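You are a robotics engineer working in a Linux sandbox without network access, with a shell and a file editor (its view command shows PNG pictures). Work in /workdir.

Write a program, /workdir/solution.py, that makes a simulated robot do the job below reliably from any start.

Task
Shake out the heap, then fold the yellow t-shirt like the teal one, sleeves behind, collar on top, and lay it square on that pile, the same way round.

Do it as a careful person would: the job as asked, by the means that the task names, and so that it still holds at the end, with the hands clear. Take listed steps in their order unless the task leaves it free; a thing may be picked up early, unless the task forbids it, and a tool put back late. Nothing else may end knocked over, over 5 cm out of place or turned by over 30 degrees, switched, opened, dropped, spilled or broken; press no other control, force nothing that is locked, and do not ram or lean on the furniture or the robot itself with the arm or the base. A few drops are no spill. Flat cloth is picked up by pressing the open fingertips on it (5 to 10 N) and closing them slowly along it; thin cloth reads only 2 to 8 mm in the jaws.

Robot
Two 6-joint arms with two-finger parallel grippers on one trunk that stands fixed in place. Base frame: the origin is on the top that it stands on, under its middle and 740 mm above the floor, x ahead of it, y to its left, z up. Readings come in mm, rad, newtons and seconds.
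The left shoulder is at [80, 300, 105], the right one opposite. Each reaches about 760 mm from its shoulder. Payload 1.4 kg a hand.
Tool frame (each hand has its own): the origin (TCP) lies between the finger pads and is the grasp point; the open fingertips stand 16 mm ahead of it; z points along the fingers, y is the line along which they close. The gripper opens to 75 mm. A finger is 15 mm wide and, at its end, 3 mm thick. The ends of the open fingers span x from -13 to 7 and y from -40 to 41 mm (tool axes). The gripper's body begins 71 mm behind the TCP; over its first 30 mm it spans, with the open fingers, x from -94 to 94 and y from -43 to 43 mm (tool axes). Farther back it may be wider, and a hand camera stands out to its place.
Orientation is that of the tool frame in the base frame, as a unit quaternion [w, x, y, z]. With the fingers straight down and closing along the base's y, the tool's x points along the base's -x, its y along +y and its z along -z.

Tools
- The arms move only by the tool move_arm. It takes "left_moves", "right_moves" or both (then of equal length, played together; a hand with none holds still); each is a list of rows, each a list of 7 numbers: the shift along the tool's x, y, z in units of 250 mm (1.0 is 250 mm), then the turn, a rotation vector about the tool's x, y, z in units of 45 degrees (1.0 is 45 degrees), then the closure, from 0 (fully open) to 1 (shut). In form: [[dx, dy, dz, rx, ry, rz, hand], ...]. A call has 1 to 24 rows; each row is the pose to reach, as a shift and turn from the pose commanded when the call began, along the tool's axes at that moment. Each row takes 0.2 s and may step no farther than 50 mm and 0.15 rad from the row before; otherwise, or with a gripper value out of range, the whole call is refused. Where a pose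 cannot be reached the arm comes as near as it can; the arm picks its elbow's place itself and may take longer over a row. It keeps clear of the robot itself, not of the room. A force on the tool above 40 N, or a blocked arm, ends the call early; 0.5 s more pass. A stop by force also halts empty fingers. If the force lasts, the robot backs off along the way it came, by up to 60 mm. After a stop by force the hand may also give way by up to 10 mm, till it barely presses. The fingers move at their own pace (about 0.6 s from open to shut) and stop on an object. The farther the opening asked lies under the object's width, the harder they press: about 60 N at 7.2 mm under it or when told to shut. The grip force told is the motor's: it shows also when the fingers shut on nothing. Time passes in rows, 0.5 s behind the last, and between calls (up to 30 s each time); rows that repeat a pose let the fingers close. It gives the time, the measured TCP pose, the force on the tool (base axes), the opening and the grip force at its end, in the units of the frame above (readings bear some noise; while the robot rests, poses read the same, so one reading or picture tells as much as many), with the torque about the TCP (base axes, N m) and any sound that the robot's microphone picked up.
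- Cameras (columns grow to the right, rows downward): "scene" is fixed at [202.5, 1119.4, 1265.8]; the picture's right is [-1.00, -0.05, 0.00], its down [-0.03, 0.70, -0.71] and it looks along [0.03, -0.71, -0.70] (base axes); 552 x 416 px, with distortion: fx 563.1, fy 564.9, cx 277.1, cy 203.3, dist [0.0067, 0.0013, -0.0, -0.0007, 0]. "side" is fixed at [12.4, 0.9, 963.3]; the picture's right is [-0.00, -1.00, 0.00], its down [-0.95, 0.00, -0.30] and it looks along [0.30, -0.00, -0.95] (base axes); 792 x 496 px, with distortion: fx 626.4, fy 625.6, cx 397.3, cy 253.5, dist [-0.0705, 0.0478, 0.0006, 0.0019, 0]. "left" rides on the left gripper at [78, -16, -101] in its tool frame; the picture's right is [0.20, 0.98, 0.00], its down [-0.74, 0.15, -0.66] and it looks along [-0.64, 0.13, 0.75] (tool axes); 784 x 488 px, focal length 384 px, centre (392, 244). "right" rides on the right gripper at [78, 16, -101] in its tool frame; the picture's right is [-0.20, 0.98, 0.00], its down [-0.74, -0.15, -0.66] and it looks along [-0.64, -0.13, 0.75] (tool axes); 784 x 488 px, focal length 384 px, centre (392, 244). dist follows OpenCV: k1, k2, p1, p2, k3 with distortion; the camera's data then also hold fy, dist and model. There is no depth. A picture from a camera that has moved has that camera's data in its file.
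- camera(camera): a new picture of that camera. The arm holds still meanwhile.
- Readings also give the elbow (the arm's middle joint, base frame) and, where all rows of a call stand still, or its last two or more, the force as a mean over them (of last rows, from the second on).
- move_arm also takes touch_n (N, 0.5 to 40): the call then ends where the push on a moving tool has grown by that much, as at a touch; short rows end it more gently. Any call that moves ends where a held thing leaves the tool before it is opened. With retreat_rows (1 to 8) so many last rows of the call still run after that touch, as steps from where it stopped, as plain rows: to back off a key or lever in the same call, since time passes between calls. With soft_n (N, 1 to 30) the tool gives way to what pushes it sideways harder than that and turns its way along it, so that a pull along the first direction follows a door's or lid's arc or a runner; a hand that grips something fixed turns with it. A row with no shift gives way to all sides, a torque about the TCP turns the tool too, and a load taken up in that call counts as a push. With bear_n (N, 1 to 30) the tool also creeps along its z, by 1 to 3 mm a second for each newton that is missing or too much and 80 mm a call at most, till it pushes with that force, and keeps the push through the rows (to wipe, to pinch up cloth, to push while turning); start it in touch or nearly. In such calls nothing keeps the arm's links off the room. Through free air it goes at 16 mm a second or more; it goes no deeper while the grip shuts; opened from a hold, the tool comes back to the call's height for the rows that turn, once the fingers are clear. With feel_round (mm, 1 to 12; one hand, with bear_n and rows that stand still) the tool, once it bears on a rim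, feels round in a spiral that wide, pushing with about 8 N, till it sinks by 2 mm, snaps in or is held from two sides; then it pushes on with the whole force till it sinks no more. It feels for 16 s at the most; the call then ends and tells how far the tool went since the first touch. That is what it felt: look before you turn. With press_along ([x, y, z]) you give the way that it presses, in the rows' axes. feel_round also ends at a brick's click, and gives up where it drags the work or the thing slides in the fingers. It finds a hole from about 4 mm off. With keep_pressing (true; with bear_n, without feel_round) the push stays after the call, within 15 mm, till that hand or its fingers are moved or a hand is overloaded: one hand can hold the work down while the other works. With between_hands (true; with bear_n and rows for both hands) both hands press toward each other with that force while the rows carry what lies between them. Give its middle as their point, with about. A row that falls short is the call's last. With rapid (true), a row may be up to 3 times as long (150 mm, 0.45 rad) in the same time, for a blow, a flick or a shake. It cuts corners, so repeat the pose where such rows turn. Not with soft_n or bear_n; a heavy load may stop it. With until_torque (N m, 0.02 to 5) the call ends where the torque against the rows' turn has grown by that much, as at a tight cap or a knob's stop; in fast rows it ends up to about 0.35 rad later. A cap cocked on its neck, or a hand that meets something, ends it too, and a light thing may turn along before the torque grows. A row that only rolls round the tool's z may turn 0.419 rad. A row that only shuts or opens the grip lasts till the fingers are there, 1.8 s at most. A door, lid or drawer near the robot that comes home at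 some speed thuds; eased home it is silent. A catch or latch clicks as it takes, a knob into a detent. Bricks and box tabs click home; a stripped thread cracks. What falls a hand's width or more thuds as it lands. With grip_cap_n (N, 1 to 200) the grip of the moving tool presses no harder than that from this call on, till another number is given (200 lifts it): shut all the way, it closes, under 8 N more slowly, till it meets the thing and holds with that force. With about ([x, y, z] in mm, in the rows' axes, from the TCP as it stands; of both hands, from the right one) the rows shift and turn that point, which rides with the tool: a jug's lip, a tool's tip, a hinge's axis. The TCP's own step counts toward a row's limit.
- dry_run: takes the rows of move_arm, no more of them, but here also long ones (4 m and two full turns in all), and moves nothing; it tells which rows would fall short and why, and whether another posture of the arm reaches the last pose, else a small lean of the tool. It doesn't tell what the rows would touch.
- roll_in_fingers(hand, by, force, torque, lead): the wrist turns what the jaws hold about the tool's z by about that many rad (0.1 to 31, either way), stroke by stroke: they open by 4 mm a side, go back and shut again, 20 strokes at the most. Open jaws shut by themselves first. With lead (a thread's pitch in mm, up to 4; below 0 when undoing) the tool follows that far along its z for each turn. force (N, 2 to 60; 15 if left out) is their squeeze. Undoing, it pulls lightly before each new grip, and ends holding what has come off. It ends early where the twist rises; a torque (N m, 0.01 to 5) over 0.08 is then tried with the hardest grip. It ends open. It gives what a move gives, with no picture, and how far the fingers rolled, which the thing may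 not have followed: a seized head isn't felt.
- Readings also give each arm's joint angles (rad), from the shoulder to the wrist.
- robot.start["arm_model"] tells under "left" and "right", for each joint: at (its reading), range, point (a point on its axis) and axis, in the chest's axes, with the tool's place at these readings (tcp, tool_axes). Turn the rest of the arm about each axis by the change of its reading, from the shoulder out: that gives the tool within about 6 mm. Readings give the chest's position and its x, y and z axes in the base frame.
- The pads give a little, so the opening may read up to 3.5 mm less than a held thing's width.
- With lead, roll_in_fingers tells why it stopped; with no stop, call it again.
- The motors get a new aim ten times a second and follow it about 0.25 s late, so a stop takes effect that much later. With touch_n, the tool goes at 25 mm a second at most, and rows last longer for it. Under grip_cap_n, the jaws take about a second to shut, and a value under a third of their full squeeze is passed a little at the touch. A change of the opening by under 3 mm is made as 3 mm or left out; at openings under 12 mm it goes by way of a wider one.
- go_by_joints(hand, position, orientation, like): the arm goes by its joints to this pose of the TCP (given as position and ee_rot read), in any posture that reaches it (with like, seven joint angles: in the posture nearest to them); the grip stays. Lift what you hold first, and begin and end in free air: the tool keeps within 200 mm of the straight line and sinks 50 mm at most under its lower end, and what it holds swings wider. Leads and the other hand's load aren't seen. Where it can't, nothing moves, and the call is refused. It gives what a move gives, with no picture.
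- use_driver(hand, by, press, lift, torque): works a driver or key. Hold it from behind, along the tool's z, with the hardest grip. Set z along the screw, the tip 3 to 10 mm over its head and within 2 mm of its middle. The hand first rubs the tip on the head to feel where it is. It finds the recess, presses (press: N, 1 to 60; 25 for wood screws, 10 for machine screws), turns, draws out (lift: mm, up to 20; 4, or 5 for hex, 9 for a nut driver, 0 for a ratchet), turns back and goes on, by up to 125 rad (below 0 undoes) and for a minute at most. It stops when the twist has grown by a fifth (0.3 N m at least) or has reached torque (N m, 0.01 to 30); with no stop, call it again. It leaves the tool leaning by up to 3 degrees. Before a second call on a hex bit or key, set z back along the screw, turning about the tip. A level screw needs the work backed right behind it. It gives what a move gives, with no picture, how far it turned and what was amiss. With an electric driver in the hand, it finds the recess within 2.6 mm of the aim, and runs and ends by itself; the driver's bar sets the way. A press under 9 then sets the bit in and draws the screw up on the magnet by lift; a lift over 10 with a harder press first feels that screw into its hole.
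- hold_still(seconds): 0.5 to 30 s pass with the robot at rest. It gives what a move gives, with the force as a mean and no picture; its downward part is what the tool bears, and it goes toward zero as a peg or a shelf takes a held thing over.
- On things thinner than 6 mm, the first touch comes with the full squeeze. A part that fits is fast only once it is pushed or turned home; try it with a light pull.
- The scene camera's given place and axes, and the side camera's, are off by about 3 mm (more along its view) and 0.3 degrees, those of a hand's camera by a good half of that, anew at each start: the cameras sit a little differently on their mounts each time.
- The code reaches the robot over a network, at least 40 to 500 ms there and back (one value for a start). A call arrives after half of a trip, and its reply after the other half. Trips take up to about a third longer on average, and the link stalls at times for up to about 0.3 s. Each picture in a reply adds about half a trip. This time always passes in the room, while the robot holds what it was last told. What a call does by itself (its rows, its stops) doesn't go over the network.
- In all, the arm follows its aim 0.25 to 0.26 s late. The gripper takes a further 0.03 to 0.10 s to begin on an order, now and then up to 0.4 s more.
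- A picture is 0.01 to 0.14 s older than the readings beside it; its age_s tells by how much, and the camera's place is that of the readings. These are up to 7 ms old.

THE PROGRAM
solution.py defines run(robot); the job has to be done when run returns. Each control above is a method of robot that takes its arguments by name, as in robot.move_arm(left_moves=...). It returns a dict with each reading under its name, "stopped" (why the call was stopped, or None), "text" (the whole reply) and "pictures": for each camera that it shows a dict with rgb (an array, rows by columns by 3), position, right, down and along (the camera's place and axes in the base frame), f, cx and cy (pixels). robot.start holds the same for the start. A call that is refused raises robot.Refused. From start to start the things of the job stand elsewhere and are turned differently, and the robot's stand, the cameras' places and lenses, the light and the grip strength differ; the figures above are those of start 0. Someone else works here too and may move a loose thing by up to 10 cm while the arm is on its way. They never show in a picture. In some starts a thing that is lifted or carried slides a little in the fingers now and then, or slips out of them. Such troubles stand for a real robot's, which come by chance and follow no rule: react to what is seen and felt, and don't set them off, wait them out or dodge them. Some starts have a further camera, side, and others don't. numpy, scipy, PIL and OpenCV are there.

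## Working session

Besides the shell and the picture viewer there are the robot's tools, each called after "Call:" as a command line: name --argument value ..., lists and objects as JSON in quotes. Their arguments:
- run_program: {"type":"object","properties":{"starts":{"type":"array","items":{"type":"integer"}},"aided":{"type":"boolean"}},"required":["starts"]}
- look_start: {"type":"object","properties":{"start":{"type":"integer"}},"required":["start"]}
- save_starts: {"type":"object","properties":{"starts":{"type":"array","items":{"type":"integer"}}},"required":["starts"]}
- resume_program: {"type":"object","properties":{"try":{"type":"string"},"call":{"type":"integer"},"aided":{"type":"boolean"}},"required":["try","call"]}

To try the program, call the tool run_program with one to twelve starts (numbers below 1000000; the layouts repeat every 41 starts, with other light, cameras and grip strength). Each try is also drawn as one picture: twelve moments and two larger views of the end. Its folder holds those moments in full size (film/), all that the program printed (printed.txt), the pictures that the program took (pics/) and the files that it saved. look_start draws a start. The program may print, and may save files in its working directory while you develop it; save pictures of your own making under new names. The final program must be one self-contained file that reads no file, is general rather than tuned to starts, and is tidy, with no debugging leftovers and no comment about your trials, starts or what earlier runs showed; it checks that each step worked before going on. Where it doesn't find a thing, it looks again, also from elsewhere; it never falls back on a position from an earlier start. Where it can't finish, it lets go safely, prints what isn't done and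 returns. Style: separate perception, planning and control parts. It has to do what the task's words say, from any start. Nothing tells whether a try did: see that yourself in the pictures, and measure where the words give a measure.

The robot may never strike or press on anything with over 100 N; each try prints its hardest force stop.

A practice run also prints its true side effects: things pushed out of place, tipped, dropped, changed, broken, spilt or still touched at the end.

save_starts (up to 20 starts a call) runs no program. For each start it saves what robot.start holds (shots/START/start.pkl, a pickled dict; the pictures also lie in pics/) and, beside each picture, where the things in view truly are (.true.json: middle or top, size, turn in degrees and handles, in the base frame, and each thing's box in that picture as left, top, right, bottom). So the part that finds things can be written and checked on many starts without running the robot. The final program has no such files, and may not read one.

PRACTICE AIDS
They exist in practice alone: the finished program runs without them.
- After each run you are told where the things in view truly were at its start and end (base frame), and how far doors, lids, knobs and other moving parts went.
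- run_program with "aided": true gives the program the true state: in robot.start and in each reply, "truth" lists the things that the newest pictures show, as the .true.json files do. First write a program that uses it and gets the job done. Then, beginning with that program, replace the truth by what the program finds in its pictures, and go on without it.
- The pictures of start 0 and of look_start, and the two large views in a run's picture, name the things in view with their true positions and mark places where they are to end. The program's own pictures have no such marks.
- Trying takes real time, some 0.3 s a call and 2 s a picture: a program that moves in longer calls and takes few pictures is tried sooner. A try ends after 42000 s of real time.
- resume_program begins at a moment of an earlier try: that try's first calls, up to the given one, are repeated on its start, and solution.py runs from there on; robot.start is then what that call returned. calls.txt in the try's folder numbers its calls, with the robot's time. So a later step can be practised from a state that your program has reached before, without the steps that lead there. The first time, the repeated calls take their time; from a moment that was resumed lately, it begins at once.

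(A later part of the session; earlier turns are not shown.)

```bash
cd /workdir && cat src/30_plans.py
```

```text
# ----------------------------------------------------------------------------------------------
# Planning: what the hands do with the cloth
# ----------------------------------------------------------------------------------------------

@dataclass
class Plan:
    """Pinch with jaws that open by `bite`, follow the path, and draw off by the shifts in `away`.

    While the jaws close, the hands move into the cloth by `draw`; half the bite keeps the inner finger still.
    """

    name: str
    grasps: dict
    path: list
    away: dict
    bite: float = 44.0
    draw: float = 0.0
    least_gap: float = 1.0
    hover: float = 120.0
    approach: list = field(default_factory=list)
    retreat: list = field(default_factory=list)


def arc(start, end, part, end_height, rise):
    """A point on the bow along which the fingertips fold an edge over."""
    angle, way = np.pi * part, np.subtract(end, start)
    height = 10.0 + part * (end_height - 10.0) + rise * np.linalg.norm(way) / 2 * np.sin(angle)
    return at_height(start + way * (1 - np.cos(angle)) / 2, height)


def on_table(pose):
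    """A grasp's pose has its TCP at the height of the surface."""
    return replace(pose, position=at_height(pose.position, 0.0))


def table_views(side):
    """Poses with the wrist turned in different ways, from which a hand's camera sees much of the bare table."""
    return [Pose.of_tips((x, y, 150.0), tool_axes(side * deg(yaw), deg(lean), side * deg(toward)), 0.5)
            for x, y, yaw, lean, toward in ((175.0, side * 65.0, -102, 28, -90), (165.0, side * -110.0, 0, 30, -90),
                                            (400.0, 65.0 + side * 45.0, 50, 35, -30),
                                            (300.0, 120.0 + side * 75.0, -102, 28, -90))]


def pile_views(arm):
    """Poses from which the left hand's camera sees the table's left end."""
    places = (340.0, 400.0), (280.0, 520.0), (200.0, 440.0)
    return [arm.stance(at_height(place, 165.0), arm.bearing(place), OPEN) for place in places]


class Spreading:
    """Plans that take the shirt from any state toward lying flat, face down, its collar away from the robot."""

    HEM_PLACE = np.array([138.0, -8.0])

    def __init__(self, arms):
        self.arms = arms

    def drag(self, cloth, corner):
        """Lift the shirt by one corner so that it drops open, and draw it out toward the left."""
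        inward = cloth.inward(corner)
        point = corner + 15.0 * inward
        hand = "right" if point[1] < 40 else "left"
        start, end = {"right": ((450.0, -340.0), (320.0, 120.0)), "left": ((330.0, -250.0), (320.0, 120.0))}[hand]
        arm, turn = self.arms[hand], wrap(-2 * heading(left_of(inward))) / 2
        grasp = arm.grasp(point, inward, [(end, turn)])
        if grasp is None:
            return None

        def at(place, height, part):
            place = at_height(place, height)
            return Waypoint({hand: arm.stance(place, grasp.yaw + part * (grasp.ideal_yaw + turn - grasp.yaw))})

        along = np.subtract(end, start)
        path = [at((point + start) / 2, 250, 0), at(start, 490, 0.2), at(start + 0.12 * along, 380, 0.3),
                at(start + 0.7 * along, 90, 0.8), at(end, 28, 1)]
        return Plan("drag", {hand: grasp}, path, {hand: 28.0 * unit(along)}, bite=38.0)

    def take_off(self, cloth, pile):
        """Lift the shirt off the pile, high enough to trail nowhere, and put it down on the free side of the table."""
        arm = self.arms["left"]
        depth = Map.read(ndimage.distance_transform_edt(cloth.mask), cloth.points) * Map.CELL
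        beyond, off_middle = pile.distances(cloth.points), np.linalg.norm(cloth.points - cloth.points.mean(0), axis=1)
        best = np.argmax(np.minimum(depth, 40.0) - 100.0 * (np.abs(beyond) < 35.0) - 0.05 * off_middle)
        point = cloth.points[best]
        grasp = arm.grasp(point, direction(arm.bearing(point) + np.pi / 2), floor=PILE_HEIGHT * (beyond[best] < 0))
        if grasp is None:
            return None
        places = [at_height(point, 150.0), (390.0, 200.0, 420.0), (350.0, -150.0, 400.0), (330.0, -170.0, 70.0)]
        path = [Waypoint({"left": arm.stance(place, arm.bearing(place))}) for place in places]
        return Plan("take off", {"left": grasp}, path, {"left": (0.0, 0.0)}, bite=50.0)

    def by_ends(self, cloth, ends):
        """Shake the shirt by two ends, such as the sleeves."""
        left, right = sorted(ends, key=lambda point: -point[1])
        width = min(np.linalg.norm(left - right) - 38.0, 435.0)
        inward = {"left": cloth.inward(left), "right": cloth.inward(right)}
        return self._hang("ends", {"left": left, "right": right}, inward, width, 350.0, (192.0, -38.0), shake=True)

    def by_hem(self, cloth, placing):
        """Hang the shirt by the corners of its hem."""
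        corners, inward = {}, {}
        for hand, side in zip(HANDS, sorted((1, -1), key=lambda side: -side * placing.across[1])):
            inward[hand] = unit(placing.up - side * placing.across)
            corners[hand] = cloth.outermost(placing.at(Cut.HEM_CORNER, side), -inward[hand], 30.0)
        return self._hang("hem", corners, inward, 296.0, Cut.LENGTH, self.HEM_PLACE + [24.0, 0.0], shake=False)

    def _hang(self, name, corners, inward, width, length, end, shake):
        """Lift the shirt taut between the hands, take it out over the table's edge and draw it back to `end`."""
        points = {hand: corners[hand] + 14.0 * inward[hand] for hand in HANDS}
        between = points["left"] - points["right"]
        if unit(between)[1] < 0.4:
            return None
        turns_over = (inward["left"] + inward["right"]) @ left_of(between) > 0
        grasps, yaws = {}, {}
        for hand, side in SIDE.items():
            slant = wrap(2 * (heading(inward[hand]) + np.pi / 2 - heading(between))) / 2
            line, y = heading(between) + slant, end[1] + side * width / 2
            turns = np.pi / 2 - line + np.array([0.0, -slant if turns_over else slant])
            later = [((450.0, y), turns[0]), ((end[0], y), turns[1])]
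            grasps[hand] = self.arms[hand].grasp(points[hand], inward[hand], later)
            if grasps[hand] is None:
                return None
            yaws[hand] = grasps[hand].ideal_yaw + turns

        def at(x, z, part=0.0, apart=width, level=False, **pace):
            poses = {}
            for hand, side in SIDE.items():
                arm, place = self.arms[hand], np.array([x, end[1] + side * apart / 2, z])
                poses[hand] = arm.stance(place, np.dot((1 - part, part), yaws[hand]), least_lean=88.0 * level)
            return Waypoint(poses, **pace)

        top, first_x = length + 35.0, np.clip((points["left"][0] + points["right"][0]) / 2 - 80.0, 300.0, 400.0)
        path = [at(first_x, 260, apart=min(width, np.linalg.norm(between)) - 10), at(420, top, level=True)]
        if shake:
            path += [at(420 + x, top + z, level=True, rows=1, rapid=True)
                     for x, z in ((50, -60), (-50, 20), (50, -60), (-50, 20), (0, 0))]
        beyond = TABLE_END + 45.0
        path += [at(beyond, top - 30), at(beyond, 170), at(480, 80, 0.3), at(300, 45, 0.7), at(end[0], 26, 1)]
        away = {hand: (0.0, side * 24.0) if shake else (-20.0, side * 16.0) for hand, side in SIDE.items()}
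        return Plan(name, grasps, path, away, bite=42.0)


class Folding:
    """Plans that fold the flat shirt, which lies face down with its collar away from the robot."""

    SHOULDER_FOLD, HEM_FOLD = 86.0, 79.0
    FETCH_PLACE = np.array([185.0, -50.0])

    def __init__(self, arms):
        self.arms = arms

    @staticmethod
    def _mirrored(placing, side, point, fold_line, slack):
        """Where a point of the cloth comes to lie when that side is folded in."""
        outward = side * placing.across
        return point - (2 * ((point - placing.origin) @ outward - fold_line) - slack) * outward

    def side(self, cloth, placing, side):
        """Two plans that fold one side in, or none.

        The other side's arm reaches over to the hem's corner and lifts it out of the way of this side's arm,
        which takes the sleeve. Then both turn the edge over together.
        """
        own, other = HANDS[::side]
        corner, corner_at = self._corner(other, cloth, placing, side)
        sleeve, sleeve_at = self._sleeve(own, cloth, placing, side)
        if sleeve is None:
            return []
        away = -30.0 * side * placing.across
        waiting = Pose(np.array([200.0, -side * 50.0, 130.0]), tool_axes(side * deg(20), deg(15), side * deg(70)), 0.5)
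        beside = self.arms[own].stance(at_height(sleeve.pose.position[:2] - 3 * away, 130.0), 0.0, 0.5)
        lift = [Waypoint({other: corner_at(part)}) for part in (0.15, 0.3)]
        path = [Waypoint({other: corner_at(max(part, 0.3)), own: sleeve_at(part)}) for part in np.linspace(0.1, 1, 10)]
        return [Plan("corner", {other: corner}, lift, {}, bite=40.0, draw=20.0, hover=70.0,
                     approach=[Waypoint({other: waiting}, swing=True)]),
                Plan("sleeve", {own: sleeve}, path, {own: away, other: away}, bite=46.0, draw=23.0, hover=70.0,
                     approach=[Waypoint({own: beside}, swing=True)], retreat=[Waypoint({other: waiting, own: beside})])]

    def _corner(self, hand, cloth, placing, side):
        """The grasp across the side seam at the hem, and the poses of its fold, in which the hand tips over."""
        outward = side * placing.across
        corner = cloth.outermost(placing.at(Cut.HEM_CORNER, side), outward - placing.up, 30.0)
        start = cloth.edge(corner + 22.0 * placing.up, -outward) - 26.0 * outward
        end = self._mirrored(placing, side, start, self.HEM_FOLD, 14.0)

        def leaning(tips, lean):
            return Pose.of_tips(tips, tool_axes(heading(placing.up), deg(lean), heading(outward)))

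        def at(part):
            return leaning(arc(start, end, part, 19.0, 0.8), np.interp(part, (0.0, 0.3, 1.0), (0.0, 26.0, 40.0)))

        touch = at_height(start + 20.0 * outward, 8.0)
        pose = self.arms[hand].first_reached(leaning(touch, lean) for lean in range(-8, 12))
        return Grasp(on_table(pose), -outward), at

    def _sleeve(self, hand, cloth, placing, side):
        """The grasp at the sleeve's top edge, and the poses of its fold, in which the hand turns with that edge."""
        arm, inward, turn = self.arms[hand], direction(heading(placing.up) - side * deg(125)), side * deg(65)
        start = self._sleeve_edge(cloth, placing, side) + 36.0 * inward
        end = self._mirrored(placing, side, start, self.SHOULDER_FOLD, 16.0)
        grasp = arm.grasp(start - 23.0 * inward, inward, [(end, turn)], deg(8))

        def at(part):
            return arm.stance(arc(start, end, part, 18.0, 0.8) + [0, 0, TIP_AHEAD], grasp.yaw + part * turn)

        return grasp, at

    @staticmethod
    def _sleeve_edge(cloth, placing, side):
        """A point of the top edge, as far out as the sleeve lies spread."""
        shoulder, cuff = placing.at(Cut.SHOULDER, side), placing.at(Cut.CUFF_TOP, side)
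        along = unit(cuff - shoulder)
        inward = side * left_of(along)
        spread = [far for far in (30.0, 45.0, 60.0, 75.0) if cloth.covers(shoulder + (far + 8) * along + 14 * inward)]
        return cloth.edge(shoulder + max(spread, default=0.0) * along, inward)

    def half(self, cloth, strip, line):
        """Fold the near edge over a line that lies so far from it, holding it taut by both ends."""
        starts, plan = edge_plan("half", self.arms, cloth, strip, 34.0, 1.0)
        span = (starts["left"] - starts["right"]) @ strip.across + 8.0

        def at(hand, part):
            end = strip.at(2 * line - 34.0 - strip.length / 2, SIDE[hand] * span / 2)
            place = arc(starts[hand], end, part, 28.0, 0.7)
            place[:2] += strip.across * ((end - place[:2]) @ strip.across) * min(4 * part, 1.0)
            return self.arms[hand].abreast(SIDE[hand], place, strip.up)

        path = [Waypoint({hand: at(hand, part) for hand in HANDS}) for part in np.linspace(0.0, 1.0, 15)[1:]]
        return replace(plan, path=path, away={hand: 34.0 * strip.up for hand in HANDS},
                       retreat=[apart(self.arms, strip, strip.length / 2 - 80.0)])

    def fetch(self, packet):
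        """Draw the folded shirt by its closed end off the table's edge and out of the pile's way."""
        arm, bite, tab = self.arms["right"], 46.0, 30.0
        start = packet.at(tab - packet.length / 2)
        grasp = arm.grasp(start - bite / 2 * packet.up, packet.up, tilt=deg(12))
        if grasp is None:
            return None
        end, yaw = self.FETCH_PLACE + tab * AHEAD, grasp.ideal_yaw - heading(packet.up)
        path = [Waypoint({"right": arm.stance(at_height(place, height), yaw)}, step=30.0)
                for place, height in ((end + 80.0 * AHEAD, 32.0), (end, 26.0))]
        return Plan("fetch", {"right": grasp}, path, {"right": -30.0 * AHEAD}, bite, draw=bite / 2, least_gap=2.0,
                    hover=80.0)


def apart(arms, box, along):
    """Both hands abreast and well apart, above a place on a box's middle line."""
    return Waypoint({hand: arms[hand].abreast(side, at_height(box.at(along, side * 115.0), 115.0), box.up, grip=0.5)
                     for hand, side in SIDE.items()}, swing=True)


def edge_plan(name, arms, cloth, box, tab, least_gap):
    """The beginning of a plan that takes a box's near edge by both ends; gives also the points that are held."""
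    bite, starts, grasps = tab + 13.0, {}, {}
    for hand, side in SIDE.items():
        near = cloth.edge(box.at(-box.length / 2, side * (box.width / 2 - 30.0)), box.up)
        rim = cloth.edge(near + 24.0 * box.up + side * 30.0 * box.across, -side * box.across)
        starts[hand] = rim + (tab - 24.0) * box.up - side * 18.0 * box.across
        pose = arms[hand].abreast(side, at_height(starts[hand] - bite / 2 * box.up, 0.0), box.up)
        grasps[hand] = Grasp(on_table(pose), box.up)
    return starts, Plan(name, grasps, [], {}, bite, draw=bite / 2, least_gap=least_gap, hover=80.0,
                        approach=[apart(arms, box, 60.0 - box.length / 2)])


class Stacking:
    """The moves that lift the folded shirt by its closed end and lay it on the pile, turned face up."""

    TAB, NEAREST_HANG, LANDING_TURN = 34.0, 243.0, deg(2.5)
    DESCENT = (0.2, 38, 0.8), (0.6, 38, 0.45), (0.8, 38, 0.27), (1.0, 22, 0.22), (1.0, 0, 0.13)

    def __init__(self, arms):
        self.arms = arms

    def lay(self, cloth, packet, pile):
        """Lift the packet till it hangs free, and draw it over the pile's near edge so that it comes to lie taut."""
        starts, plan = edge_plan("lay", self.arms, cloth, packet, self.TAB, 2.0)
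        across = {hand: (starts[hand] - packet.middle) @ packet.across + 3.0 * SIDE[hand] for hand in HANDS}
        length, collar = packet.length - self.TAB, packet.length / 2 - 3.0
        aim = replace(pile, up=direction(heading(pile.up) - self.LANDING_TURN))

        def held(middle, up, height, gap=0.0, **pace):
            places = {hand: at_height(middle + across[hand] * left_of(up), height) for hand in HANDS}
            return Waypoint({hand: self.arms[hand].abreast(SIDE[hand], places[hand], up, grip_for(gap))
                             for hand in HANDS}, **pace)

        def over(along, height, **pace):
            """The hands so far beyond where the collar is to lie, and so high above the pile."""
            return held(aim.at(collar - along), -aim.up, PILE_HEIGHT + height, **pace)

        clear, before = length + 58.0, np.clip(self.NEAREST_HANG - aim.at(collar)[0], -34.0, 0.0)
        path = [held(packet.at(self.TAB - packet.length / 2 + along), packet.up, height, step=30.0)
                for along, height in ((15.0, 60.0), (60.0, 0.8 * length), (60.0, PILE_HEIGHT + clear))]
        path += [over(before + 8.0, clear, step=30.0),
                 over(before, length + 30.0, rows=4), over(before, length, rows=2)]
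        path += [over(part * length - short, height * length, step=20.0) for part, short, height in self.DESCENT]
        release = [over(length + along, height, gap=gap, rows=rows)
                   for along, height, gap, rows in ((4, 25, 20, 2), (12, 30, 28, 1), (54, 30, 28, 4), (58, 90, 28, 3))]
        return replace(plan, path=path, retreat=release)

    def press(self, pile):
        """Open fingertips press the top down, place by place, so that the folds lie flat."""
        def at(along, across, height, **pace):
            place = at_height(pile.at(along, across), PILE_HEIGHT + TIP_AHEAD + height)
            return Waypoint({"left": self.arms["left"].stance(place, heading(-pile.up), grip_for(60.0))}, **pace)

        presses = [at(along, across, height, rows=2) for along, across, height in
                   product((50.0, 20.0, -10.0, -40.0, -70.0), (-20.0, 20.0), (56.0, 4.0, 4.0, 56.0))]
        return [at(50.0, 0.0, 100.0, swing=True), *presses, at(-70.0, 0.0, 100.0)]

    def pat(self, pile):
        """Shut fingers push in, from both sides, what has spread beyond the pile."""
        def at(along, beyond, height, **pace):
            places = {hand: pile.at(along, -side * (pile.width / 2 + beyond)) for hand, side in SIDE.items()}
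            return Waypoint({hand: self.arms[hand].stance(at_height(place, height), heading(-pile.up))
                             for hand, place in places.items()}, **pace)

        low = PILE_HEIGHT + TIP_AHEAD - 10.0
        pats = [at(along, beyond, low, rows=rows)
                for along in (85.0, 55.0, 25.0) for beyond, rows in ((40.0, 2), (0.0, 3), (0.0, 2), (40.0, 1))]
        return [at(85.0, 40.0, 140.0, swing=True), at(85.0, 40.0, low, rows=4), *pats, at(25.0, 40.0, 140.0)]


@dataclass
class Stroke:
    """A hand feels for a surface at the pose `touch`, goes its way, and should leave the pile at `place`.

    A stroke that glides has to keep its height above that surface; any other presses on it.
    """

    hand: str
    touch: Pose
    way: list
    place: Box
    glides: bool = False


class Shifting:
    """Strokes of open fingertips that bring the pile within both hands' reach, and back again."""

    WIDEST_SLANT, TIGHTEST_BEND, GYRATION = deg(28), 110.0, 80.0
    SHORTEST_PUSH, LONGEST_PUSH = 14.0, 140.0
    LAG, YIELD, BETWEEN_ARMS, FOOT_ROOM = 12.0, 0.7, 240.0, 80.0

    def __init__(self, arms):
        self.arms = arms

    @staticmethod
    def working_place(pile):
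        """The nearest place where both hands can lay a shirt on the pile."""
        return replace(pile, middle=np.array([408.0, 160.0]), up=-AHEAD)

    def draw(self, pile, goal):
        """Press on the middle of the pile and take it along, in short steps so that its shirts stay together.

        The pile turns only while it slides, so a short way begins backward. The soft arm trails its command,
        so the stroke goes a little too far and comes back before the hand lifts.
        """
        arm = self.arms["left"]
        way, length = goal.middle - pile.middle, np.linalg.norm(goal.middle - pile.middle)
        turn = np.clip(wrap(heading(goal.up) - heading(pile.up)) / self.YIELD, -0.8, 0.8)
        back = max(120.0 * abs(turn) - length / 2, 0.0)

        def at(distance, part, depth=2.0):
            place = pile.middle + distance * unit(way)
            yaw = arm.bearing((pile.middle + goal.middle) / 2) + (part - 0.5) * turn
            return Pose(at_height(place, PILE_HEIGHT + TIP_AHEAD - depth * arm.pressing_depth(place)), tool_axes(yaw))

        lag = self.LAG * (1 + 1.5 * max(unit(way) @ direction(arm.bearing(goal.middle)), 0.0))
        stops = [*np.arange(0.0, -back, -20.0), *np.arange(-back, length + lag, 20.0), length + lag, length]
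        steps = [Waypoint({"left": at(stop, part)}, rows=rows)
                 for stop, part in zip(stops, np.linspace(0.0, 1.0, len(stops))) for rows in (1, 3)]
        return Stroke("left", at(0, 0, 0.0), steps + [Waypoint({"left": at(length, 1, -1.0)}, rows=3)], goal)

    def push(self, pile, goal):
        """The next push toward the goal, or None. Pushes go against the pile's faces and leave its top alone.

        From the side the pile goes as a cart does, along an arc. By what that arc would pass the goal, the pile is
        first pushed in from ahead. Between the arms it has to stay square, and is taken along at a slant instead.
        """
        way, turn = goal.middle - pile.middle, wrap(heading(goal.up) - heading(pile.up))
        inward, onward = way @ pile.up, way @ -pile.across
        sense, distance = np.copysign(1.0, onward), max(abs(onward), 1.0)
        turn = np.clip(2 * sense * np.arctan2(inward, distance), turn - deg(8), turn + deg(8))
        turn = np.clip(turn, -distance / self.TIGHTEST_BEND, distance / self.TIGHTEST_BEND)
        miss = inward - onward * np.tan(turn / 2)
        if pile.middle[1] < self.BETWEEN_ARMS:
            length = self.BETWEEN_ARMS + 45.0 - pile.middle[1]
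            slant = np.clip(np.arctan2(miss, length) / self.YIELD, -self.WIDEST_SLANT, self.WIDEST_SLANT)
            return self._push(pile, -pile.across, length, wrap(np.pi - heading(pile.up)) + slant / 4, slant)
        foot, part = self.arms["left"].foot, min(self.LONGEST_PUSH / distance, 1.0)
        clear = [far for far in np.arange(miss, 0.0, -5.0) if pile.distances(foot - far * pile.up) > self.FOOT_ROOM]
        slant = sense * np.clip(np.arctan2(miss, distance), -deg(8), deg(8))
        return (self._push(pile, pile.up, max(clear, default=0.0), from_ahead=True)
                or self._push(pile, -sense * pile.across, part * distance / np.cos(turn / 2), part * turn, slant))

    def _push(self, pile, inward, length, turn=0.0, slant=0.0, from_ahead=False):
        """A push by the hand that gets farthest with it. From ahead the wrist can hardly lean, from the side it can."""
        if length < self.SHORTEST_PUSH:
            return None
        depth = (pile.length if from_ahead else pile.width) / 2
        leans = (8, 0, -4, -7, -10, -13) if from_ahead else (32, 38, 26, 44, 20)
        places, touches = self._course(pile, inward, depth - 0.7 * self.LAG, length, turn, slant)
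        runs = [(hand, self._run(self.arms[hand], touches, sign, lean))
                for lean, hand, sign in product(deg(leans), HANDS, (-1, 1))]
        hand, poses = max(runs, key=lambda run: len(run[1]))
        if len(poses) < 4:
            return None
        stretching = max(inward @ direction(self.arms[hand].bearing(poses[0].position)), 0.0)
        height = 13.0 if from_ahead else 9.0 - 3.0 * stretching
        steps = [Waypoint({hand: pose.moved([0, 0, height])}, step=22.0) for pose in poses]
        return Stroke(hand, poses[0], steps, places[len(poses) - 1], glides=True)

    def _course(self, pile, inward, depth, length, turn, slant):
        """The pile's places during a push, and for each where the fingertips touch and how they face."""
        aside = np.clip(-(self.GYRATION ** 2 * turn / length + depth * np.sin(slant)) / np.cos(slant), -44.0, 44.0)
        places = [pile, pile]
        touches = [(pile.middle - (depth + before) * inward + aside * left_of(inward), inward) for before in (36, 22)]
        for part in np.linspace(0.0, 1.0, 2 + int(length / 30.0)):
            facing = direction(heading(inward) + part * turn)
            middle = pile.middle + part * length * direction(heading(inward) + slant + part * turn / 2)
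            places.append(replace(pile, middle=middle, up=direction(heading(pile.up) + part * turn)))
            touches.append((middle - depth * facing + aside * left_of(facing), facing))
        return places, touches

    @staticmethod
    def _run(arm, touches, sign, lean):
        """Leaning poses whose fingertips touch there side by side, as far as the arm gets with that side ahead."""
        def pushing(touch, facing):
            axes = tool_axes(heading(sign * facing), lean, heading(facing))
            ahead = TIP_AHEAD * np.sin(lean) + 8.0 * np.cos(lean)
            return Pose(at_height(touch - ahead * facing, fingertip_drop(axes, FULL_GAP)), axes)

        return list(takewhile(arm.reaches, (pushing(*touch) for touch in touches)))
```

```bash
cd /workdir && cat src/50_job.py
```

```text
# ----------------------------------------------------------------------------------------------
# The job
# ----------------------------------------------------------------------------------------------

class Job:
    """Looks, chooses the next plan, has it carried out and checks what came of it."""

    ATTEMPTS, TRIES, SPREADING_STEPS, STROKES = 4, 3, 28, 12
    TEAL_HEIGHT, LAID_HEIGHT = PILE_HEIGHT - 6.0, PILE_HEIGHT + 16.0
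    TEAL_TOP = is_teal, TEAL_HEIGHT, Cut.FOLDED

    def __init__(self, robot):
        self.body = Body(robot)
        self.hands = Hands(self.body)
        self.spreading, self.folding = Spreading(self.body.arms), Folding(self.body.arms)
        self.stacking, self.shifting = Stacking(self.body.arms), Shifting(self.body.arms)
        self.cameras = [camera for camera in ("side", "scene") if camera in robot.start["pictures"]]
        self.pile = self.home = None
        self.pile_top = self.TEAL_TOP
        self.left_to_do = "the yellow t-shirt is not shaken out"

    def do(self):
        self.calibrate()
        for _ in range(self.ATTEMPTS):
            if self.pile is not None:
                self.clear_pile()
            self.spread()
            if self.fold() and self.stack():
                self.left_to_do = "the pile is not back in its place"
                if not self.return_pile():
                    raise GiveUp("pushing doesn't bring it there")
                self.hands.park()
                return
        raise GiveUp("the attempts are used up")

    def wind_up(self):
        """Let go of everything and leave the pile where it belongs."""
        self.hands.rise(HANDS)
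        if self.pile is not None:
            self.return_pile()
        self.hands.park()

    # Looking

    def calibrate(self):
        """Find out where the hands truly are when the joints read as they do; else the readings have to do."""
        for hand in HANDS * 2:
            if self.body.arms[hand] is self.body.models[hand]:
                self.hands.park()
                overview, views = self.body.picture(self.cameras[0]), self.hands.survey(hand, table_views(SIDE[hand]))
                self.body.arms[hand] = Calibration(self.body.models[hand], overview, views).true_arm()

    def look(self, height=4.0, colour=is_yellow):
        """A shirt on the middle of the table."""
        self.hands.park()
        for camera in self.cameras * 2:
            cloth = Cloth([self.body.picture(camera)], colour, height)
            if cloth.found:
                return cloth
        raise GiveUp("a t-shirt is nowhere in view")

    def look_left(self, colour, height):
        """The left arm hides some of the pile's side wherever it is, so two pictures are put together."""
        self.hands.uncover_pile()
        first = self.body.picture(self.cameras[0])
        self.hands.park()
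        return Cloth([first, self.body.picture(self.cameras[0])], colour, height)

    def find_pile(self, up=None):
        """The pile's rectangle by the shirt on top, from the overview or else the left hand's camera; or None."""
        colour, height, outline = self.pile_top
        pile = self.look_left(colour, height).folded_box(up, outline)
        if pile is None:
            views = self.hands.survey("left", pile_views(self.body.arms["left"]))
            pile = Cloth([picture for _, picture in views], colour, height).folded_box(up, outline)
        return pile

    # Carrying out a plan

    def still_there(self, shirts):
        picture = self.body.picture(self.cameras[0])
        return not any(shirt.has_moved(picture) for shirt in shirts)

    def perform(self, shirts, *plans):
        """Carry out plans that hold the cloth together, unless a shirt has been moved; tells whether all went well."""
        grasps = {}
        for plan in plans:
            grasps.update(plan.grasps)
            if not (self.hands.hover(plan) and self.still_there(shirts)
                    and self.hands.pinch(plan) and self.hands.follow(plan.path)):
                self.hands.put_back(grasps)
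                return False
        if plan.away:
            self.hands.let_go(plan.away)
        return self.hands.move_or_rise(plan.retreat)

    def persist(self, planner, height):
        """Look, plan and act till it has gone well; False if it doesn't, or if the cloth isn't fit for the step."""
        for _ in range(self.TRIES):
            cloth = self.look(height)
            plans = planner(cloth)
            if not plans or None in plans:
                return False
            if self.perform([cloth], *plans):
                return True
        return False

    # Shaking out

    def spread(self):
        """Shake the shirt out till it lies ready for folding."""
        self.left_to_do, history = "the yellow t-shirt is not shaken out", []
        for _ in range(self.SPREADING_STEPS):
            cloth = self.look()
            placing = cloth.matcher.fit(Cut.BODY)
            if self.lies_ready(cloth, placing):
                return
            plan = next((plan for plan in self.spreading_plans(cloth, placing, history) if plan is not None), None)
            if plan is None:
                raise GiveUp("the shirt lies out of reach")
            self.perform([cloth], plan)
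            history.append(plan.name)
        raise GiveUp("the shirt doesn't come to lie flat")

    @staticmethod
    def lies_ready(cloth, placing):
        """Whether the shirt lies flat, face down and in its place, with room for the fingers before its hem."""
        ahead, aside = placing.origin - Spreading.HEM_PLACE
        return (placing.score > 0.8 and not cloth.shows_print() and abs(heading(placing.up)) < deg(10)
                and Folding.HEM_FOLD * abs(placing.up[1]) - 14 < ahead < 25 and abs(aside) < 28)

    def spreading_plans(self, cloth, body, history):
        """The plans that may bring the shirt on, the most promising first."""
        hem, top = cloth.matcher.fit(Cut.HEM), cloth.matcher.fit(Cut.TOP)
        known = body if body.score > 0.8 else top if top.score > 0.72 else None
        sleeves = []
        if known is not None:
            for side in (-1, 1) if cloth.shows_print() else (1, -1):
                outward = unit(known.at(Cut.CUFF_TOP, side) - known.at((380.0, 0.0)))
                sleeves.append(cloth.outermost(known.at((320.0, 235.0), side), outward))
            if sleeves[0][1] < sleeves[1][1] - 100:
                yield self.spreading.drag(cloth, sleeves[0])
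        if hem.score > 0.85 and cloth.shows_hem(hem) and history[-3:].count("hem") < 3:
            yield self.spreading.by_hem(cloth, hem)
        if history[-3:].count("ends") < 3:
            ends = sleeves or history[-1:] == ["ends"] and cloth.triangle_cuffs() or cloth.ends()
            if np.linalg.norm(ends[0] - ends[1]) > 370:
                yield self.spreading.by_ends(cloth, ends)
        corners = cloth.corners()
        for corner in np.roll(corners, -(history[-1:] == ["drag"]), axis=0):
            yield self.spreading.drag(cloth, corner)

    # Folding

    def fold(self):
        """Fold both sides in and the hem up, and draw the packet aside; tells whether it has come out neat."""
        self.left_to_do = "the yellow t-shirt is not folded"
        steps = (self.left_side, 4.0), (self.right_side, 4.0), (self.hem_up, 8.0), (self.aside, 12.0)
        return all(self.persist(*step) for step in steps) and self.packet(self.look(20.0)) is not None

    def left_side(self, cloth):
        placing = cloth.matcher.fit(Cut.BODY)
        return self.lies_ready(cloth, placing) and self.folding.side(cloth, placing, 1)

    def right_side(self, cloth):
        placing = cloth.matcher.fit(Cut.RIGHT_SIDE, up=AHEAD)
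        return placing.score > 0.7 and self.folding.side(cloth, placing, -1)

    def hem_up(self, cloth):
        strip = cloth.box(AHEAD)
        return strip.measures(410.0, 185.0, 40.0) and [self.folding.half(cloth, strip, 204.0)]

    def aside(self, cloth):
        packet = cloth.box(AHEAD)
        return packet.measures(205.0, 185.0, 40.0) and [self.folding.fetch(packet)]

    @staticmethod
    def packet(cloth):
        """The box of the folded shirt, or None if it isn't neat."""
        box = cloth.box(AHEAD)
        return box if box.measures(229.0, 185.0, 35.0) else None

    # Stacking

    def stack(self):
        """Lay the folded shirt on the pile, press it flat and pat it square; tells whether it lies there neatly."""
        self.left_to_do = "the yellow t-shirt is folded but not on the pile"
        self.pile = self.find_pile()
        if self.pile is None:
            raise GiveUp("the pile is nowhere in view")
        self.home = self.home or self.pile
        self.lay_on_pile()
        self.left_to_do = "the yellow t-shirt doesn't lie neatly on the pile"
        laid = self.look_left(is_yellow, self.LAID_HEIGHT)
        if not laid.found or self.pile.distances(laid.points.mean(0)) > 0:
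            return False
        self.hands.move_or_rise(self.stacking.press(self.pile))
        self.hands.move_or_rise(self.stacking.pat(self.pile))
        laid = self.look_left(is_yellow, self.LAID_HEIGHT)
        self.pile_top = is_yellow, self.LAID_HEIGHT, laid.outline_on(self.pile)
        return laid.lies_neatly_on(self.pile)

    def lay_on_pile(self):
        """Draw the pile to where both hands reach it, and lay the shirt on it if that is still neatly folded."""
        for _ in range(self.TRIES):
            self.shift_pile(self.shifting.draw, self.shifting.working_place(self.home), 28.0)
            cloth = self.look(20.0)
            packet = self.packet(cloth)
            if packet is None or cloth.shows_print():
                return
            if self.perform([cloth, self.look(self.TEAL_HEIGHT, is_teal)], self.stacking.lay(cloth, packet, self.pile)):
                return
            self.pile = self.find_pile(self.pile.up) or self.pile

    def shift_pile(self, planner, goal, distance=22.0, angle=deg(10)):
        """Stroke the pile toward the goal for as long as it follows, looking each time where it has got to."""
        in_vain = 0
        for _ in range(self.STROKES):
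            before = self.pile
            stroke = None if before.is_near(goal, distance, angle) else planner(before, goal)
            if stroke is None or in_vain == self.TRIES:
                return
            self.hands.stroke(stroke)
            self.pile = self.find_pile(unit(before.up + stroke.place.up)) or stroke.place
            in_vain += self.pile.is_near(before, 4.0, deg(2))

    def return_pile(self):
        """Push the pile back to where it stood; tells whether it is seen there, its top shirt still in shape."""
        self.shift_pile(self.shifting.push, self.home, angle=deg(16))
        seen = self.find_pile(self.pile.up)
        return seen is not None and seen.is_near(self.home, 42.0, deg(25))

    def clear_pile(self):
        """Take a badly laid shirt off the pile, and put the pile back to make room."""
        for _ in range(3):
            cloth = self.look_left(is_yellow, PILE_HEIGHT)
            if not cloth.found or self.pile.distances(cloth.points).min() > 0:
                break
            plan = self.spreading.take_off(cloth, self.pile)
            if plan is not None:
                self.perform([cloth], plan)
        self.pile_top = self.TEAL_TOP
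        self.pile = self.find_pile(self.pile.up) or self.pile
        self.shift_pile(self.shifting.draw, self.home)
        self.pile = None


def run(robot):
    """Do the job; whatever keeps it from being finished, the hands let go and are put away."""
    job = Job(robot)
    try:
        job.do()
        print("The yellow t-shirt lies folded on the pile.")
    except Exception as reason:
        print(f"Not done: {job.left_to_do} ({reason}).")
        with suppress(Exception):
            job.wind_up()
```

```bash
cd /workdir && cat src/15_shirt.py
```

```text
# ----------------------------------------------------------------------------------------------
# Perception: outlines and the shirt's pattern
# ----------------------------------------------------------------------------------------------

@dataclass
class Outline:
    """Evenly spaced points of a rim, with their outward normals."""

    points: np.ndarray
    normals: np.ndarray

    @classmethod
    def of_polygon(cls, polygon, spacing=4.0):
        polygon = np.asarray(polygon, float)
        if cv2.contourArea(polygon.astype(np.float32), True) < 0:
            polygon = polygon[::-1]
        closed = np.vstack([polygon, polygon[:1]])
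        way = np.r_[0, np.cumsum(np.linalg.norm(np.diff(closed, axis=0), axis=1))]
        points = np.stack([np.interp(np.arange(0, way[-1], spacing), way, closed[:, k]) for k in range(2)], -1)
        along = np.roll(points, -2, 0) - np.roll(points, 2, 0)
        return cls(points, along[:, ::-1] * [1, -1] / np.maximum(np.linalg.norm(along, axis=1, keepdims=True), 1e-6))

    @classmethod
    def of_half(cls, half):
        """The outline that is made of this half and its mirror image."""
        return cls.of_polygon(np.vstack([half, np.array(half)[::-1] * [1, -1]]))

    @classmethod
    def of_mask(cls, mask):
        contours = cv2.findContours(mask.astype(np.uint8), cv2.RETR_EXTERNAL, cv2.CHAIN_APPROX_NONE)[0]
        cells = max(contours, key=len)[:, 0, ::-1].astype(float)
        return cls.of_polygon(Map.points(ndimage.gaussian_filter1d(cells, 1.5, axis=0, mode="wrap")))

    def where(self, test):
        """The part whose two coordinates pass the test."""
        chosen = test(*self.points.T)
        return Outline(self.points[chosen], self.normals[chosen])


class Cut:
    """The shirt's pattern: u runs toward the collar and v to the left, from the hem's middle (folded: its own)."""

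    HALF_WIDTH, LENGTH, HEM_SEAM = 160.0, 436.0, 15.0
    FOLDED_LENGTH, FOLDED_WIDTH = 229.0, 189.0
    HEM_CORNER, ARMPIT, SHOULDER = (0.0, HALF_WIDTH), (257.0, HALF_WIDTH), (401.0, 134.0)
    CUFF_LOW, CUFF_TOP = (247.0, 199.0), (331.0, 248.0)
    NECK = [(429.0, 60.0), (LENGTH, 52.0), (426.0, 37.0)]
    WHOLE = Outline.of_half([HEM_CORNER, ARMPIT, CUFF_LOW, CUFF_TOP, (368.0, 198.0), SHOULDER, *NECK])
    HEM = WHOLE.where(lambda u, v: u < 130)
    TOP = WHOLE.where(lambda u, v: u > 240)
    BODY = WHOLE.where(lambda u, v: (u < 235) | (np.abs(v) < 140))
    RIGHT_SIDE = BODY.where(lambda u, v: v < 60)
    FOLDED = Outline.of_half([(-109, 40), (-106, 72), (-96, 84), (86, 89), (100, 63), (110, 50), (101, 24)])


@dataclass
class Placing:
    """Where the pattern lies: a point (u, v) of it is at origin + axes @ (u, v)."""

    origin: np.ndarray
    axes: np.ndarray
    score: float = 0.0

    def at(self, point, side=1):
        return self.origin + (np.asarray(point, float) * [1, side]) @ self.axes.T

    @property
    def up(self):
        return unit(self.axes[:, 0])

    @property
    def across(self):
        return left_of(self.up)


class Matcher:
    """Fits parts of the pattern to a rim."""

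    NORMAL_WEIGHT = 14.0

    def __init__(self, rim):
        self.rim = rim
        self.tree = cKDTree(np.c_[rim.points, self.NORMAL_WEIGHT * rim.normals])

    def fit(self, part, stiffness=3.0, up=None):
        """The best place for the part, its collar pointing about along `up` if that is given."""
        angles = deg(np.arange(0, 360, 6)) if up is None else heading(up) + deg(np.arange(-24, 25, 6))
        fits = [self.refine(guess, part, stiffness) for guess in self._guesses(part, angles)]
        return max(fits, key=lambda placing: placing.score, default=Placing(np.zeros(2), np.eye(2)))

    def _guesses(self, part, angles, cell=12.0, count=8):
        """Pairs of rim points that face the same way vote for where the pattern lies."""
        points, normals = part.points[::2], part.normals[::2]
        middle, found = points.mean(0), []
        for angle in angles:
            turn = np.array([direction(angle), left_of(direction(angle))]).T
            ours, theirs = np.nonzero(normals @ turn.T @ self.rim.normals.T > 0.94)
            if len(ours) == 0:
                continue
            cells = np.round((self.rim.points[theirs] - (points[ours] - middle) @ turn.T) / cell).astype(int)
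            low = cells.min(0)
            votes = np.zeros(np.ptp(cells, axis=0) + 1)
            np.add.at(votes, tuple((cells - low).T), 1)
            votes = ndimage.gaussian_filter(votes, 0.7, mode="constant")
            best = np.unravel_index(np.argmax(votes), votes.shape)
            found.append(Placing((best + low) * cell - turn @ middle, turn, votes[best]))
        return sorted(found, key=lambda placing: -placing.score)[:count]

    def misses(self, placing, part):
        """For each point of the part: how far off the rim is, and which point of it is nearest."""
        return self.tree.query(np.c_[placing.at(part.points), self.NORMAL_WEIGHT * part.normals @ placing.axes.T])

    def refine(self, placing, part, stiffness=3.0):
        """Slide, turn and slightly shear the pattern till the part lies on the rim."""
        middle = part.points.mean(0)
        spread = (part.points - middle) / 100.0
        values = np.r_[placing.at(middle), 100.0 * placing.axes.ravel()]
        rigid = np.vstack([0.3 * np.eye(6), stiffness * np.array([[0, 0, 1, 0, 0, -1], [0, 0, 0, 1, 1, 0]]) / 2 ** 0.5])
        for reach in (20, 20, 14, 14, 10, 10, 7, 7):
            misses, nearest = self.misses(placing, part)
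            normals, targets = self.rim.normals[nearest], self.rim.points[nearest]
            weights = 1 / (1 + (misses / reach) ** 4)
            terms = np.c_[normals, normals[:, :1] * spread, normals[:, 1:] * spread] * weights[:, None]
            cos, sin = unit([values[2] + values[5], values[4] - values[3]])
            scale = stiffness * np.array([0, 0, cos, -sin, sin, cos]) / 2 ** 0.5
            values = np.linalg.lstsq(
                np.vstack([terms, rigid, scale]),
                np.r_[np.sum(normals * targets, 1) * weights, 0.3 * values, 0, 0, 100.0 * stiffness * 2 ** 0.5],
                rcond=None)[0]
            axes = values[2:].reshape(2, 2) / 100.0
            placing = Placing(values[:2] - axes @ middle, axes)
        return replace(placing, score=float(np.mean(self.misses(placing, part)[0] < 9.0)))


@dataclass
class Box:
    """The rectangle of a folded shirt; `up` points to its collar."""

    middle: np.ndarray
    up: np.ndarray
    length: float
    width: float
    overhang: float = 0.0

    @property
    def across(self):
        return left_of(self.up)

    def at(self, along, across=0.0):
        return self.middle + along * self.up + across * self.across

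    def distances(self, points):
        """How far the points lie outside the rectangle; negative within it."""
        local = np.abs((points - self.middle) @ np.array([self.up, self.across]).T)
        return (local - [self.length / 2, self.width / 2]).max(-1)

    def measures(self, length, width, tolerance):
        """Whether it has about this size, with nothing sticking far out."""
        return max(abs(self.length - length), abs(self.width - width), self.overhang) < tolerance

    def is_near(self, other, distance, angle):
        return np.linalg.norm(self.middle - other.middle) < distance and self.up @ other.up > np.cos(angle)


# ----------------------------------------------------------------------------------------------
# Perception: the cloth on the table
# ----------------------------------------------------------------------------------------------

class Cloth:
    """A shirt of one colour as one or more pictures show it, taken to lie at one height."""

    LEAST_AREA = 4000.0

    def __init__(self, pictures, colour, height):
        self.colour, self.height = colour, height
        views = [Map.draw(picture, height) for picture in pictures]
        self.rgb = views[-1][0]
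        self.seen = np.any([seen for _, seen in views], axis=0)
        self.coloured = np.any([colour(rgb) & seen for rgb, seen in views], axis=0)
        self.mask = ndimage.binary_fill_holes(largest_part(ndimage.binary_opening(self.coloured, iterations=2)))
        self.points = Map.points(np.argwhere(self.mask))
        self.area = len(self.points) * Map.CELL ** 2

    @property
    def found(self):
        return self.area > self.LEAST_AREA

    @cached_property
    def rim(self):
        """The outline, without the stretches where the pictures end."""
        inside = ndimage.binary_erosion(self.seen, iterations=4, border_value=1)
        return Outline.of_mask(self.mask).where(lambda x, y: Map.read(inside, np.c_[x, y]) > 0.5)

    @cached_property
    def matcher(self):
        return Matcher(self.rim)

    def has_moved(self, picture):
        """Whether a later picture shows this cloth where it was not; hidden parts don't count."""
        rgb, seen = Map.draw(picture, self.height)
        away = ndimage.distance_transform_edt(~self.mask) * Map.CELL
        fresh = self.colour(rgb) & seen & ~self.coloured & (away > 10) & (away < 110) & (Map.grid()[..., 0] < TABLE_END)
        return ndimage.binary_opening(fresh, iterations=2).sum() * Map.CELL ** 2 > 600

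    def covers(self, points):
        return Map.read(self.mask, points) > 0.5

    def shows_print(self):
        return (is_blue(self.rgb) & self.mask).sum() * Map.CELL ** 2 > 700

    def shows_hem(self, placing):
        """Whether the hem's seam runs along the pattern's hem; a folded edge has none."""
        v, u = np.meshgrid(np.linspace(-125, 125, 50), np.arange(Cut.HEM_SEAM - 8, Cut.HEM_SEAM + 20, 1.0))
        lines = dark_lines(self.rgb)
        near, plain = (Map.read(lines, placing.at(np.dstack([u + shift, v]))).reshape(len(u), 10, 5).mean(2).max(0)
                       for shift in (0, 50))
        return np.mean(near > 1.8 * np.median(plain)) > 0.75

    def inward(self, point, radius=35.0):
        """The way into the cloth from a point of its rim."""
        distances = np.linalg.norm(self.points - point, axis=1)
        return unit(self.points[distances < distances.min() + radius].mean(0) - point)

    def edge(self, near, inward):
        """Where a line through a place near the rim enters the cloth."""
        probe = near + np.arange(-40.0, 60.0)[:, None] * inward
        return probe[np.argmax(self.covers(probe))]

    def outermost(self, near, outward, radius=50.0):
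        """Of the rim's points near a place, the one that lies farthest out."""
        distances = np.linalg.norm(self.rim.points - near, axis=1)
        points = self.rim.points[distances < distances.min() + radius]
        return points[np.argmax(points @ outward)]

    def corners(self):
        """The rim's corners, the sharpest first."""
        fill = Map.read(ndimage.gaussian_filter(self.mask.astype(np.float32), 22.0 / Map.CELL), self.rim.points)
        corners = []
        for point in self.rim.points[np.argsort(fill)][:len(fill) // 2]:
            if all(np.linalg.norm(point - other) > 70 for other in corners):
                corners.append(point)
        return corners

    def ends(self):
        """The two points that lie farthest apart."""
        gaps = np.linalg.norm(self.rim.points[:, None] - self.rim.points, axis=-1)
        return self.rim.points[list(np.unravel_index(np.argmax(gaps), gaps.shape))]

    def triangle_cuffs(self):
        """A shirt drawn in by a cuff and a corner of its hem lies as a triangle, the other cuff at its far apex."""
        points = self.rim.points
        apex = points[np.argmax(points @ AHEAD)]
        cuff = points[np.argmax(np.linalg.norm(points - apex, axis=1))]
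        return [apex, cuff] if np.ptp(points @ AHEAD) > 240 else []

    def box(self, up):
        """The rectangle round the cloth whose length runs about along `up`."""
        for reach in (0.5, 0.3):
            angles = wrap(4 * (np.arctan2(*self.rim.normals.T[::-1]) - heading(up))) / 4
            up = direction(heading(up) + np.median(angles[np.abs(angles) < reach]))
        edges, overhangs = [], []
        for outward, share in ((up, 95), (-up, 70), (left_of(up), 70), (-left_of(up), 70)):
            reaches = self.rim.points @ outward
            facing = (self.rim.normals @ outward > 0.7) & (reaches > np.median(self.points @ outward))
            edges.append(np.percentile(reaches[facing], share) if facing.any() else reaches.max())
            overhangs.append(reaches.max() - edges[-1])
        middle = (up * (edges[0] - edges[1]) + left_of(up) * (edges[2] - edges[3])) / 2
        return Box(middle, up, edges[0] + edges[1], edges[2] + edges[3], max(overhangs))

    def folded_box(self, up=None, outline=Cut.FOLDED):
        """The rectangle of a folded shirt with this outline, or None if too little of one shows."""
        def in_view(placing):
            return Map.read(self.seen, placing.at(outline.points)) > 0.5

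        def closeness(placing):
            return np.mean(np.exp(-(self.matcher.misses(placing, outline)[0][in_view(placing)] / 5.0) ** 2))

        if not self.found:
            return None
        ups = [direction(angle) for angle in deg(np.arange(0, 360, 45))] if up is None else [up]
        fits = [self.matcher.fit(outline, 12.0, up) for up in ups]
        fits = [fit for fit in fits if in_view(fit).mean() > 0.4 and fit.score > 0.4 * in_view(fit).mean()]
        best = max(fits, key=closeness, default=None)
        return best and Box(best.origin, best.up, Cut.FOLDED_LENGTH, Cut.FOLDED_WIDTH)

    def outline_on(self, pile):
        """The rim in the pile's own axes."""
        axes = np.array([pile.up, pile.across]).T
        return Outline((self.rim.points - pile.middle) @ axes, self.rim.normals @ axes)

    def strays_from(self, pile):
        """How far the rim gets from the outline of a folded shirt that lies there, outward or inward."""
        outline = Cut.FOLDED.points.astype(np.float32)
        inside = [cv2.pointPolygonTest(outline, (float(u), float(v)), True) for u, v in self.outline_on(pile).points]
        return max(pile.distances(self.rim.points).max(), *inside)

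    def lies_neatly_on(self, pile):
        """Whether the shirt lies face up on that rectangle, of its size and with nothing sticking out."""
        box = self.box(pile.up)
        return (self.shows_print() and box.measures(pile.length, pile.width, 22.0) and box.overhang < 15.0
                and self.strays_from(pile) < 24.0)
```

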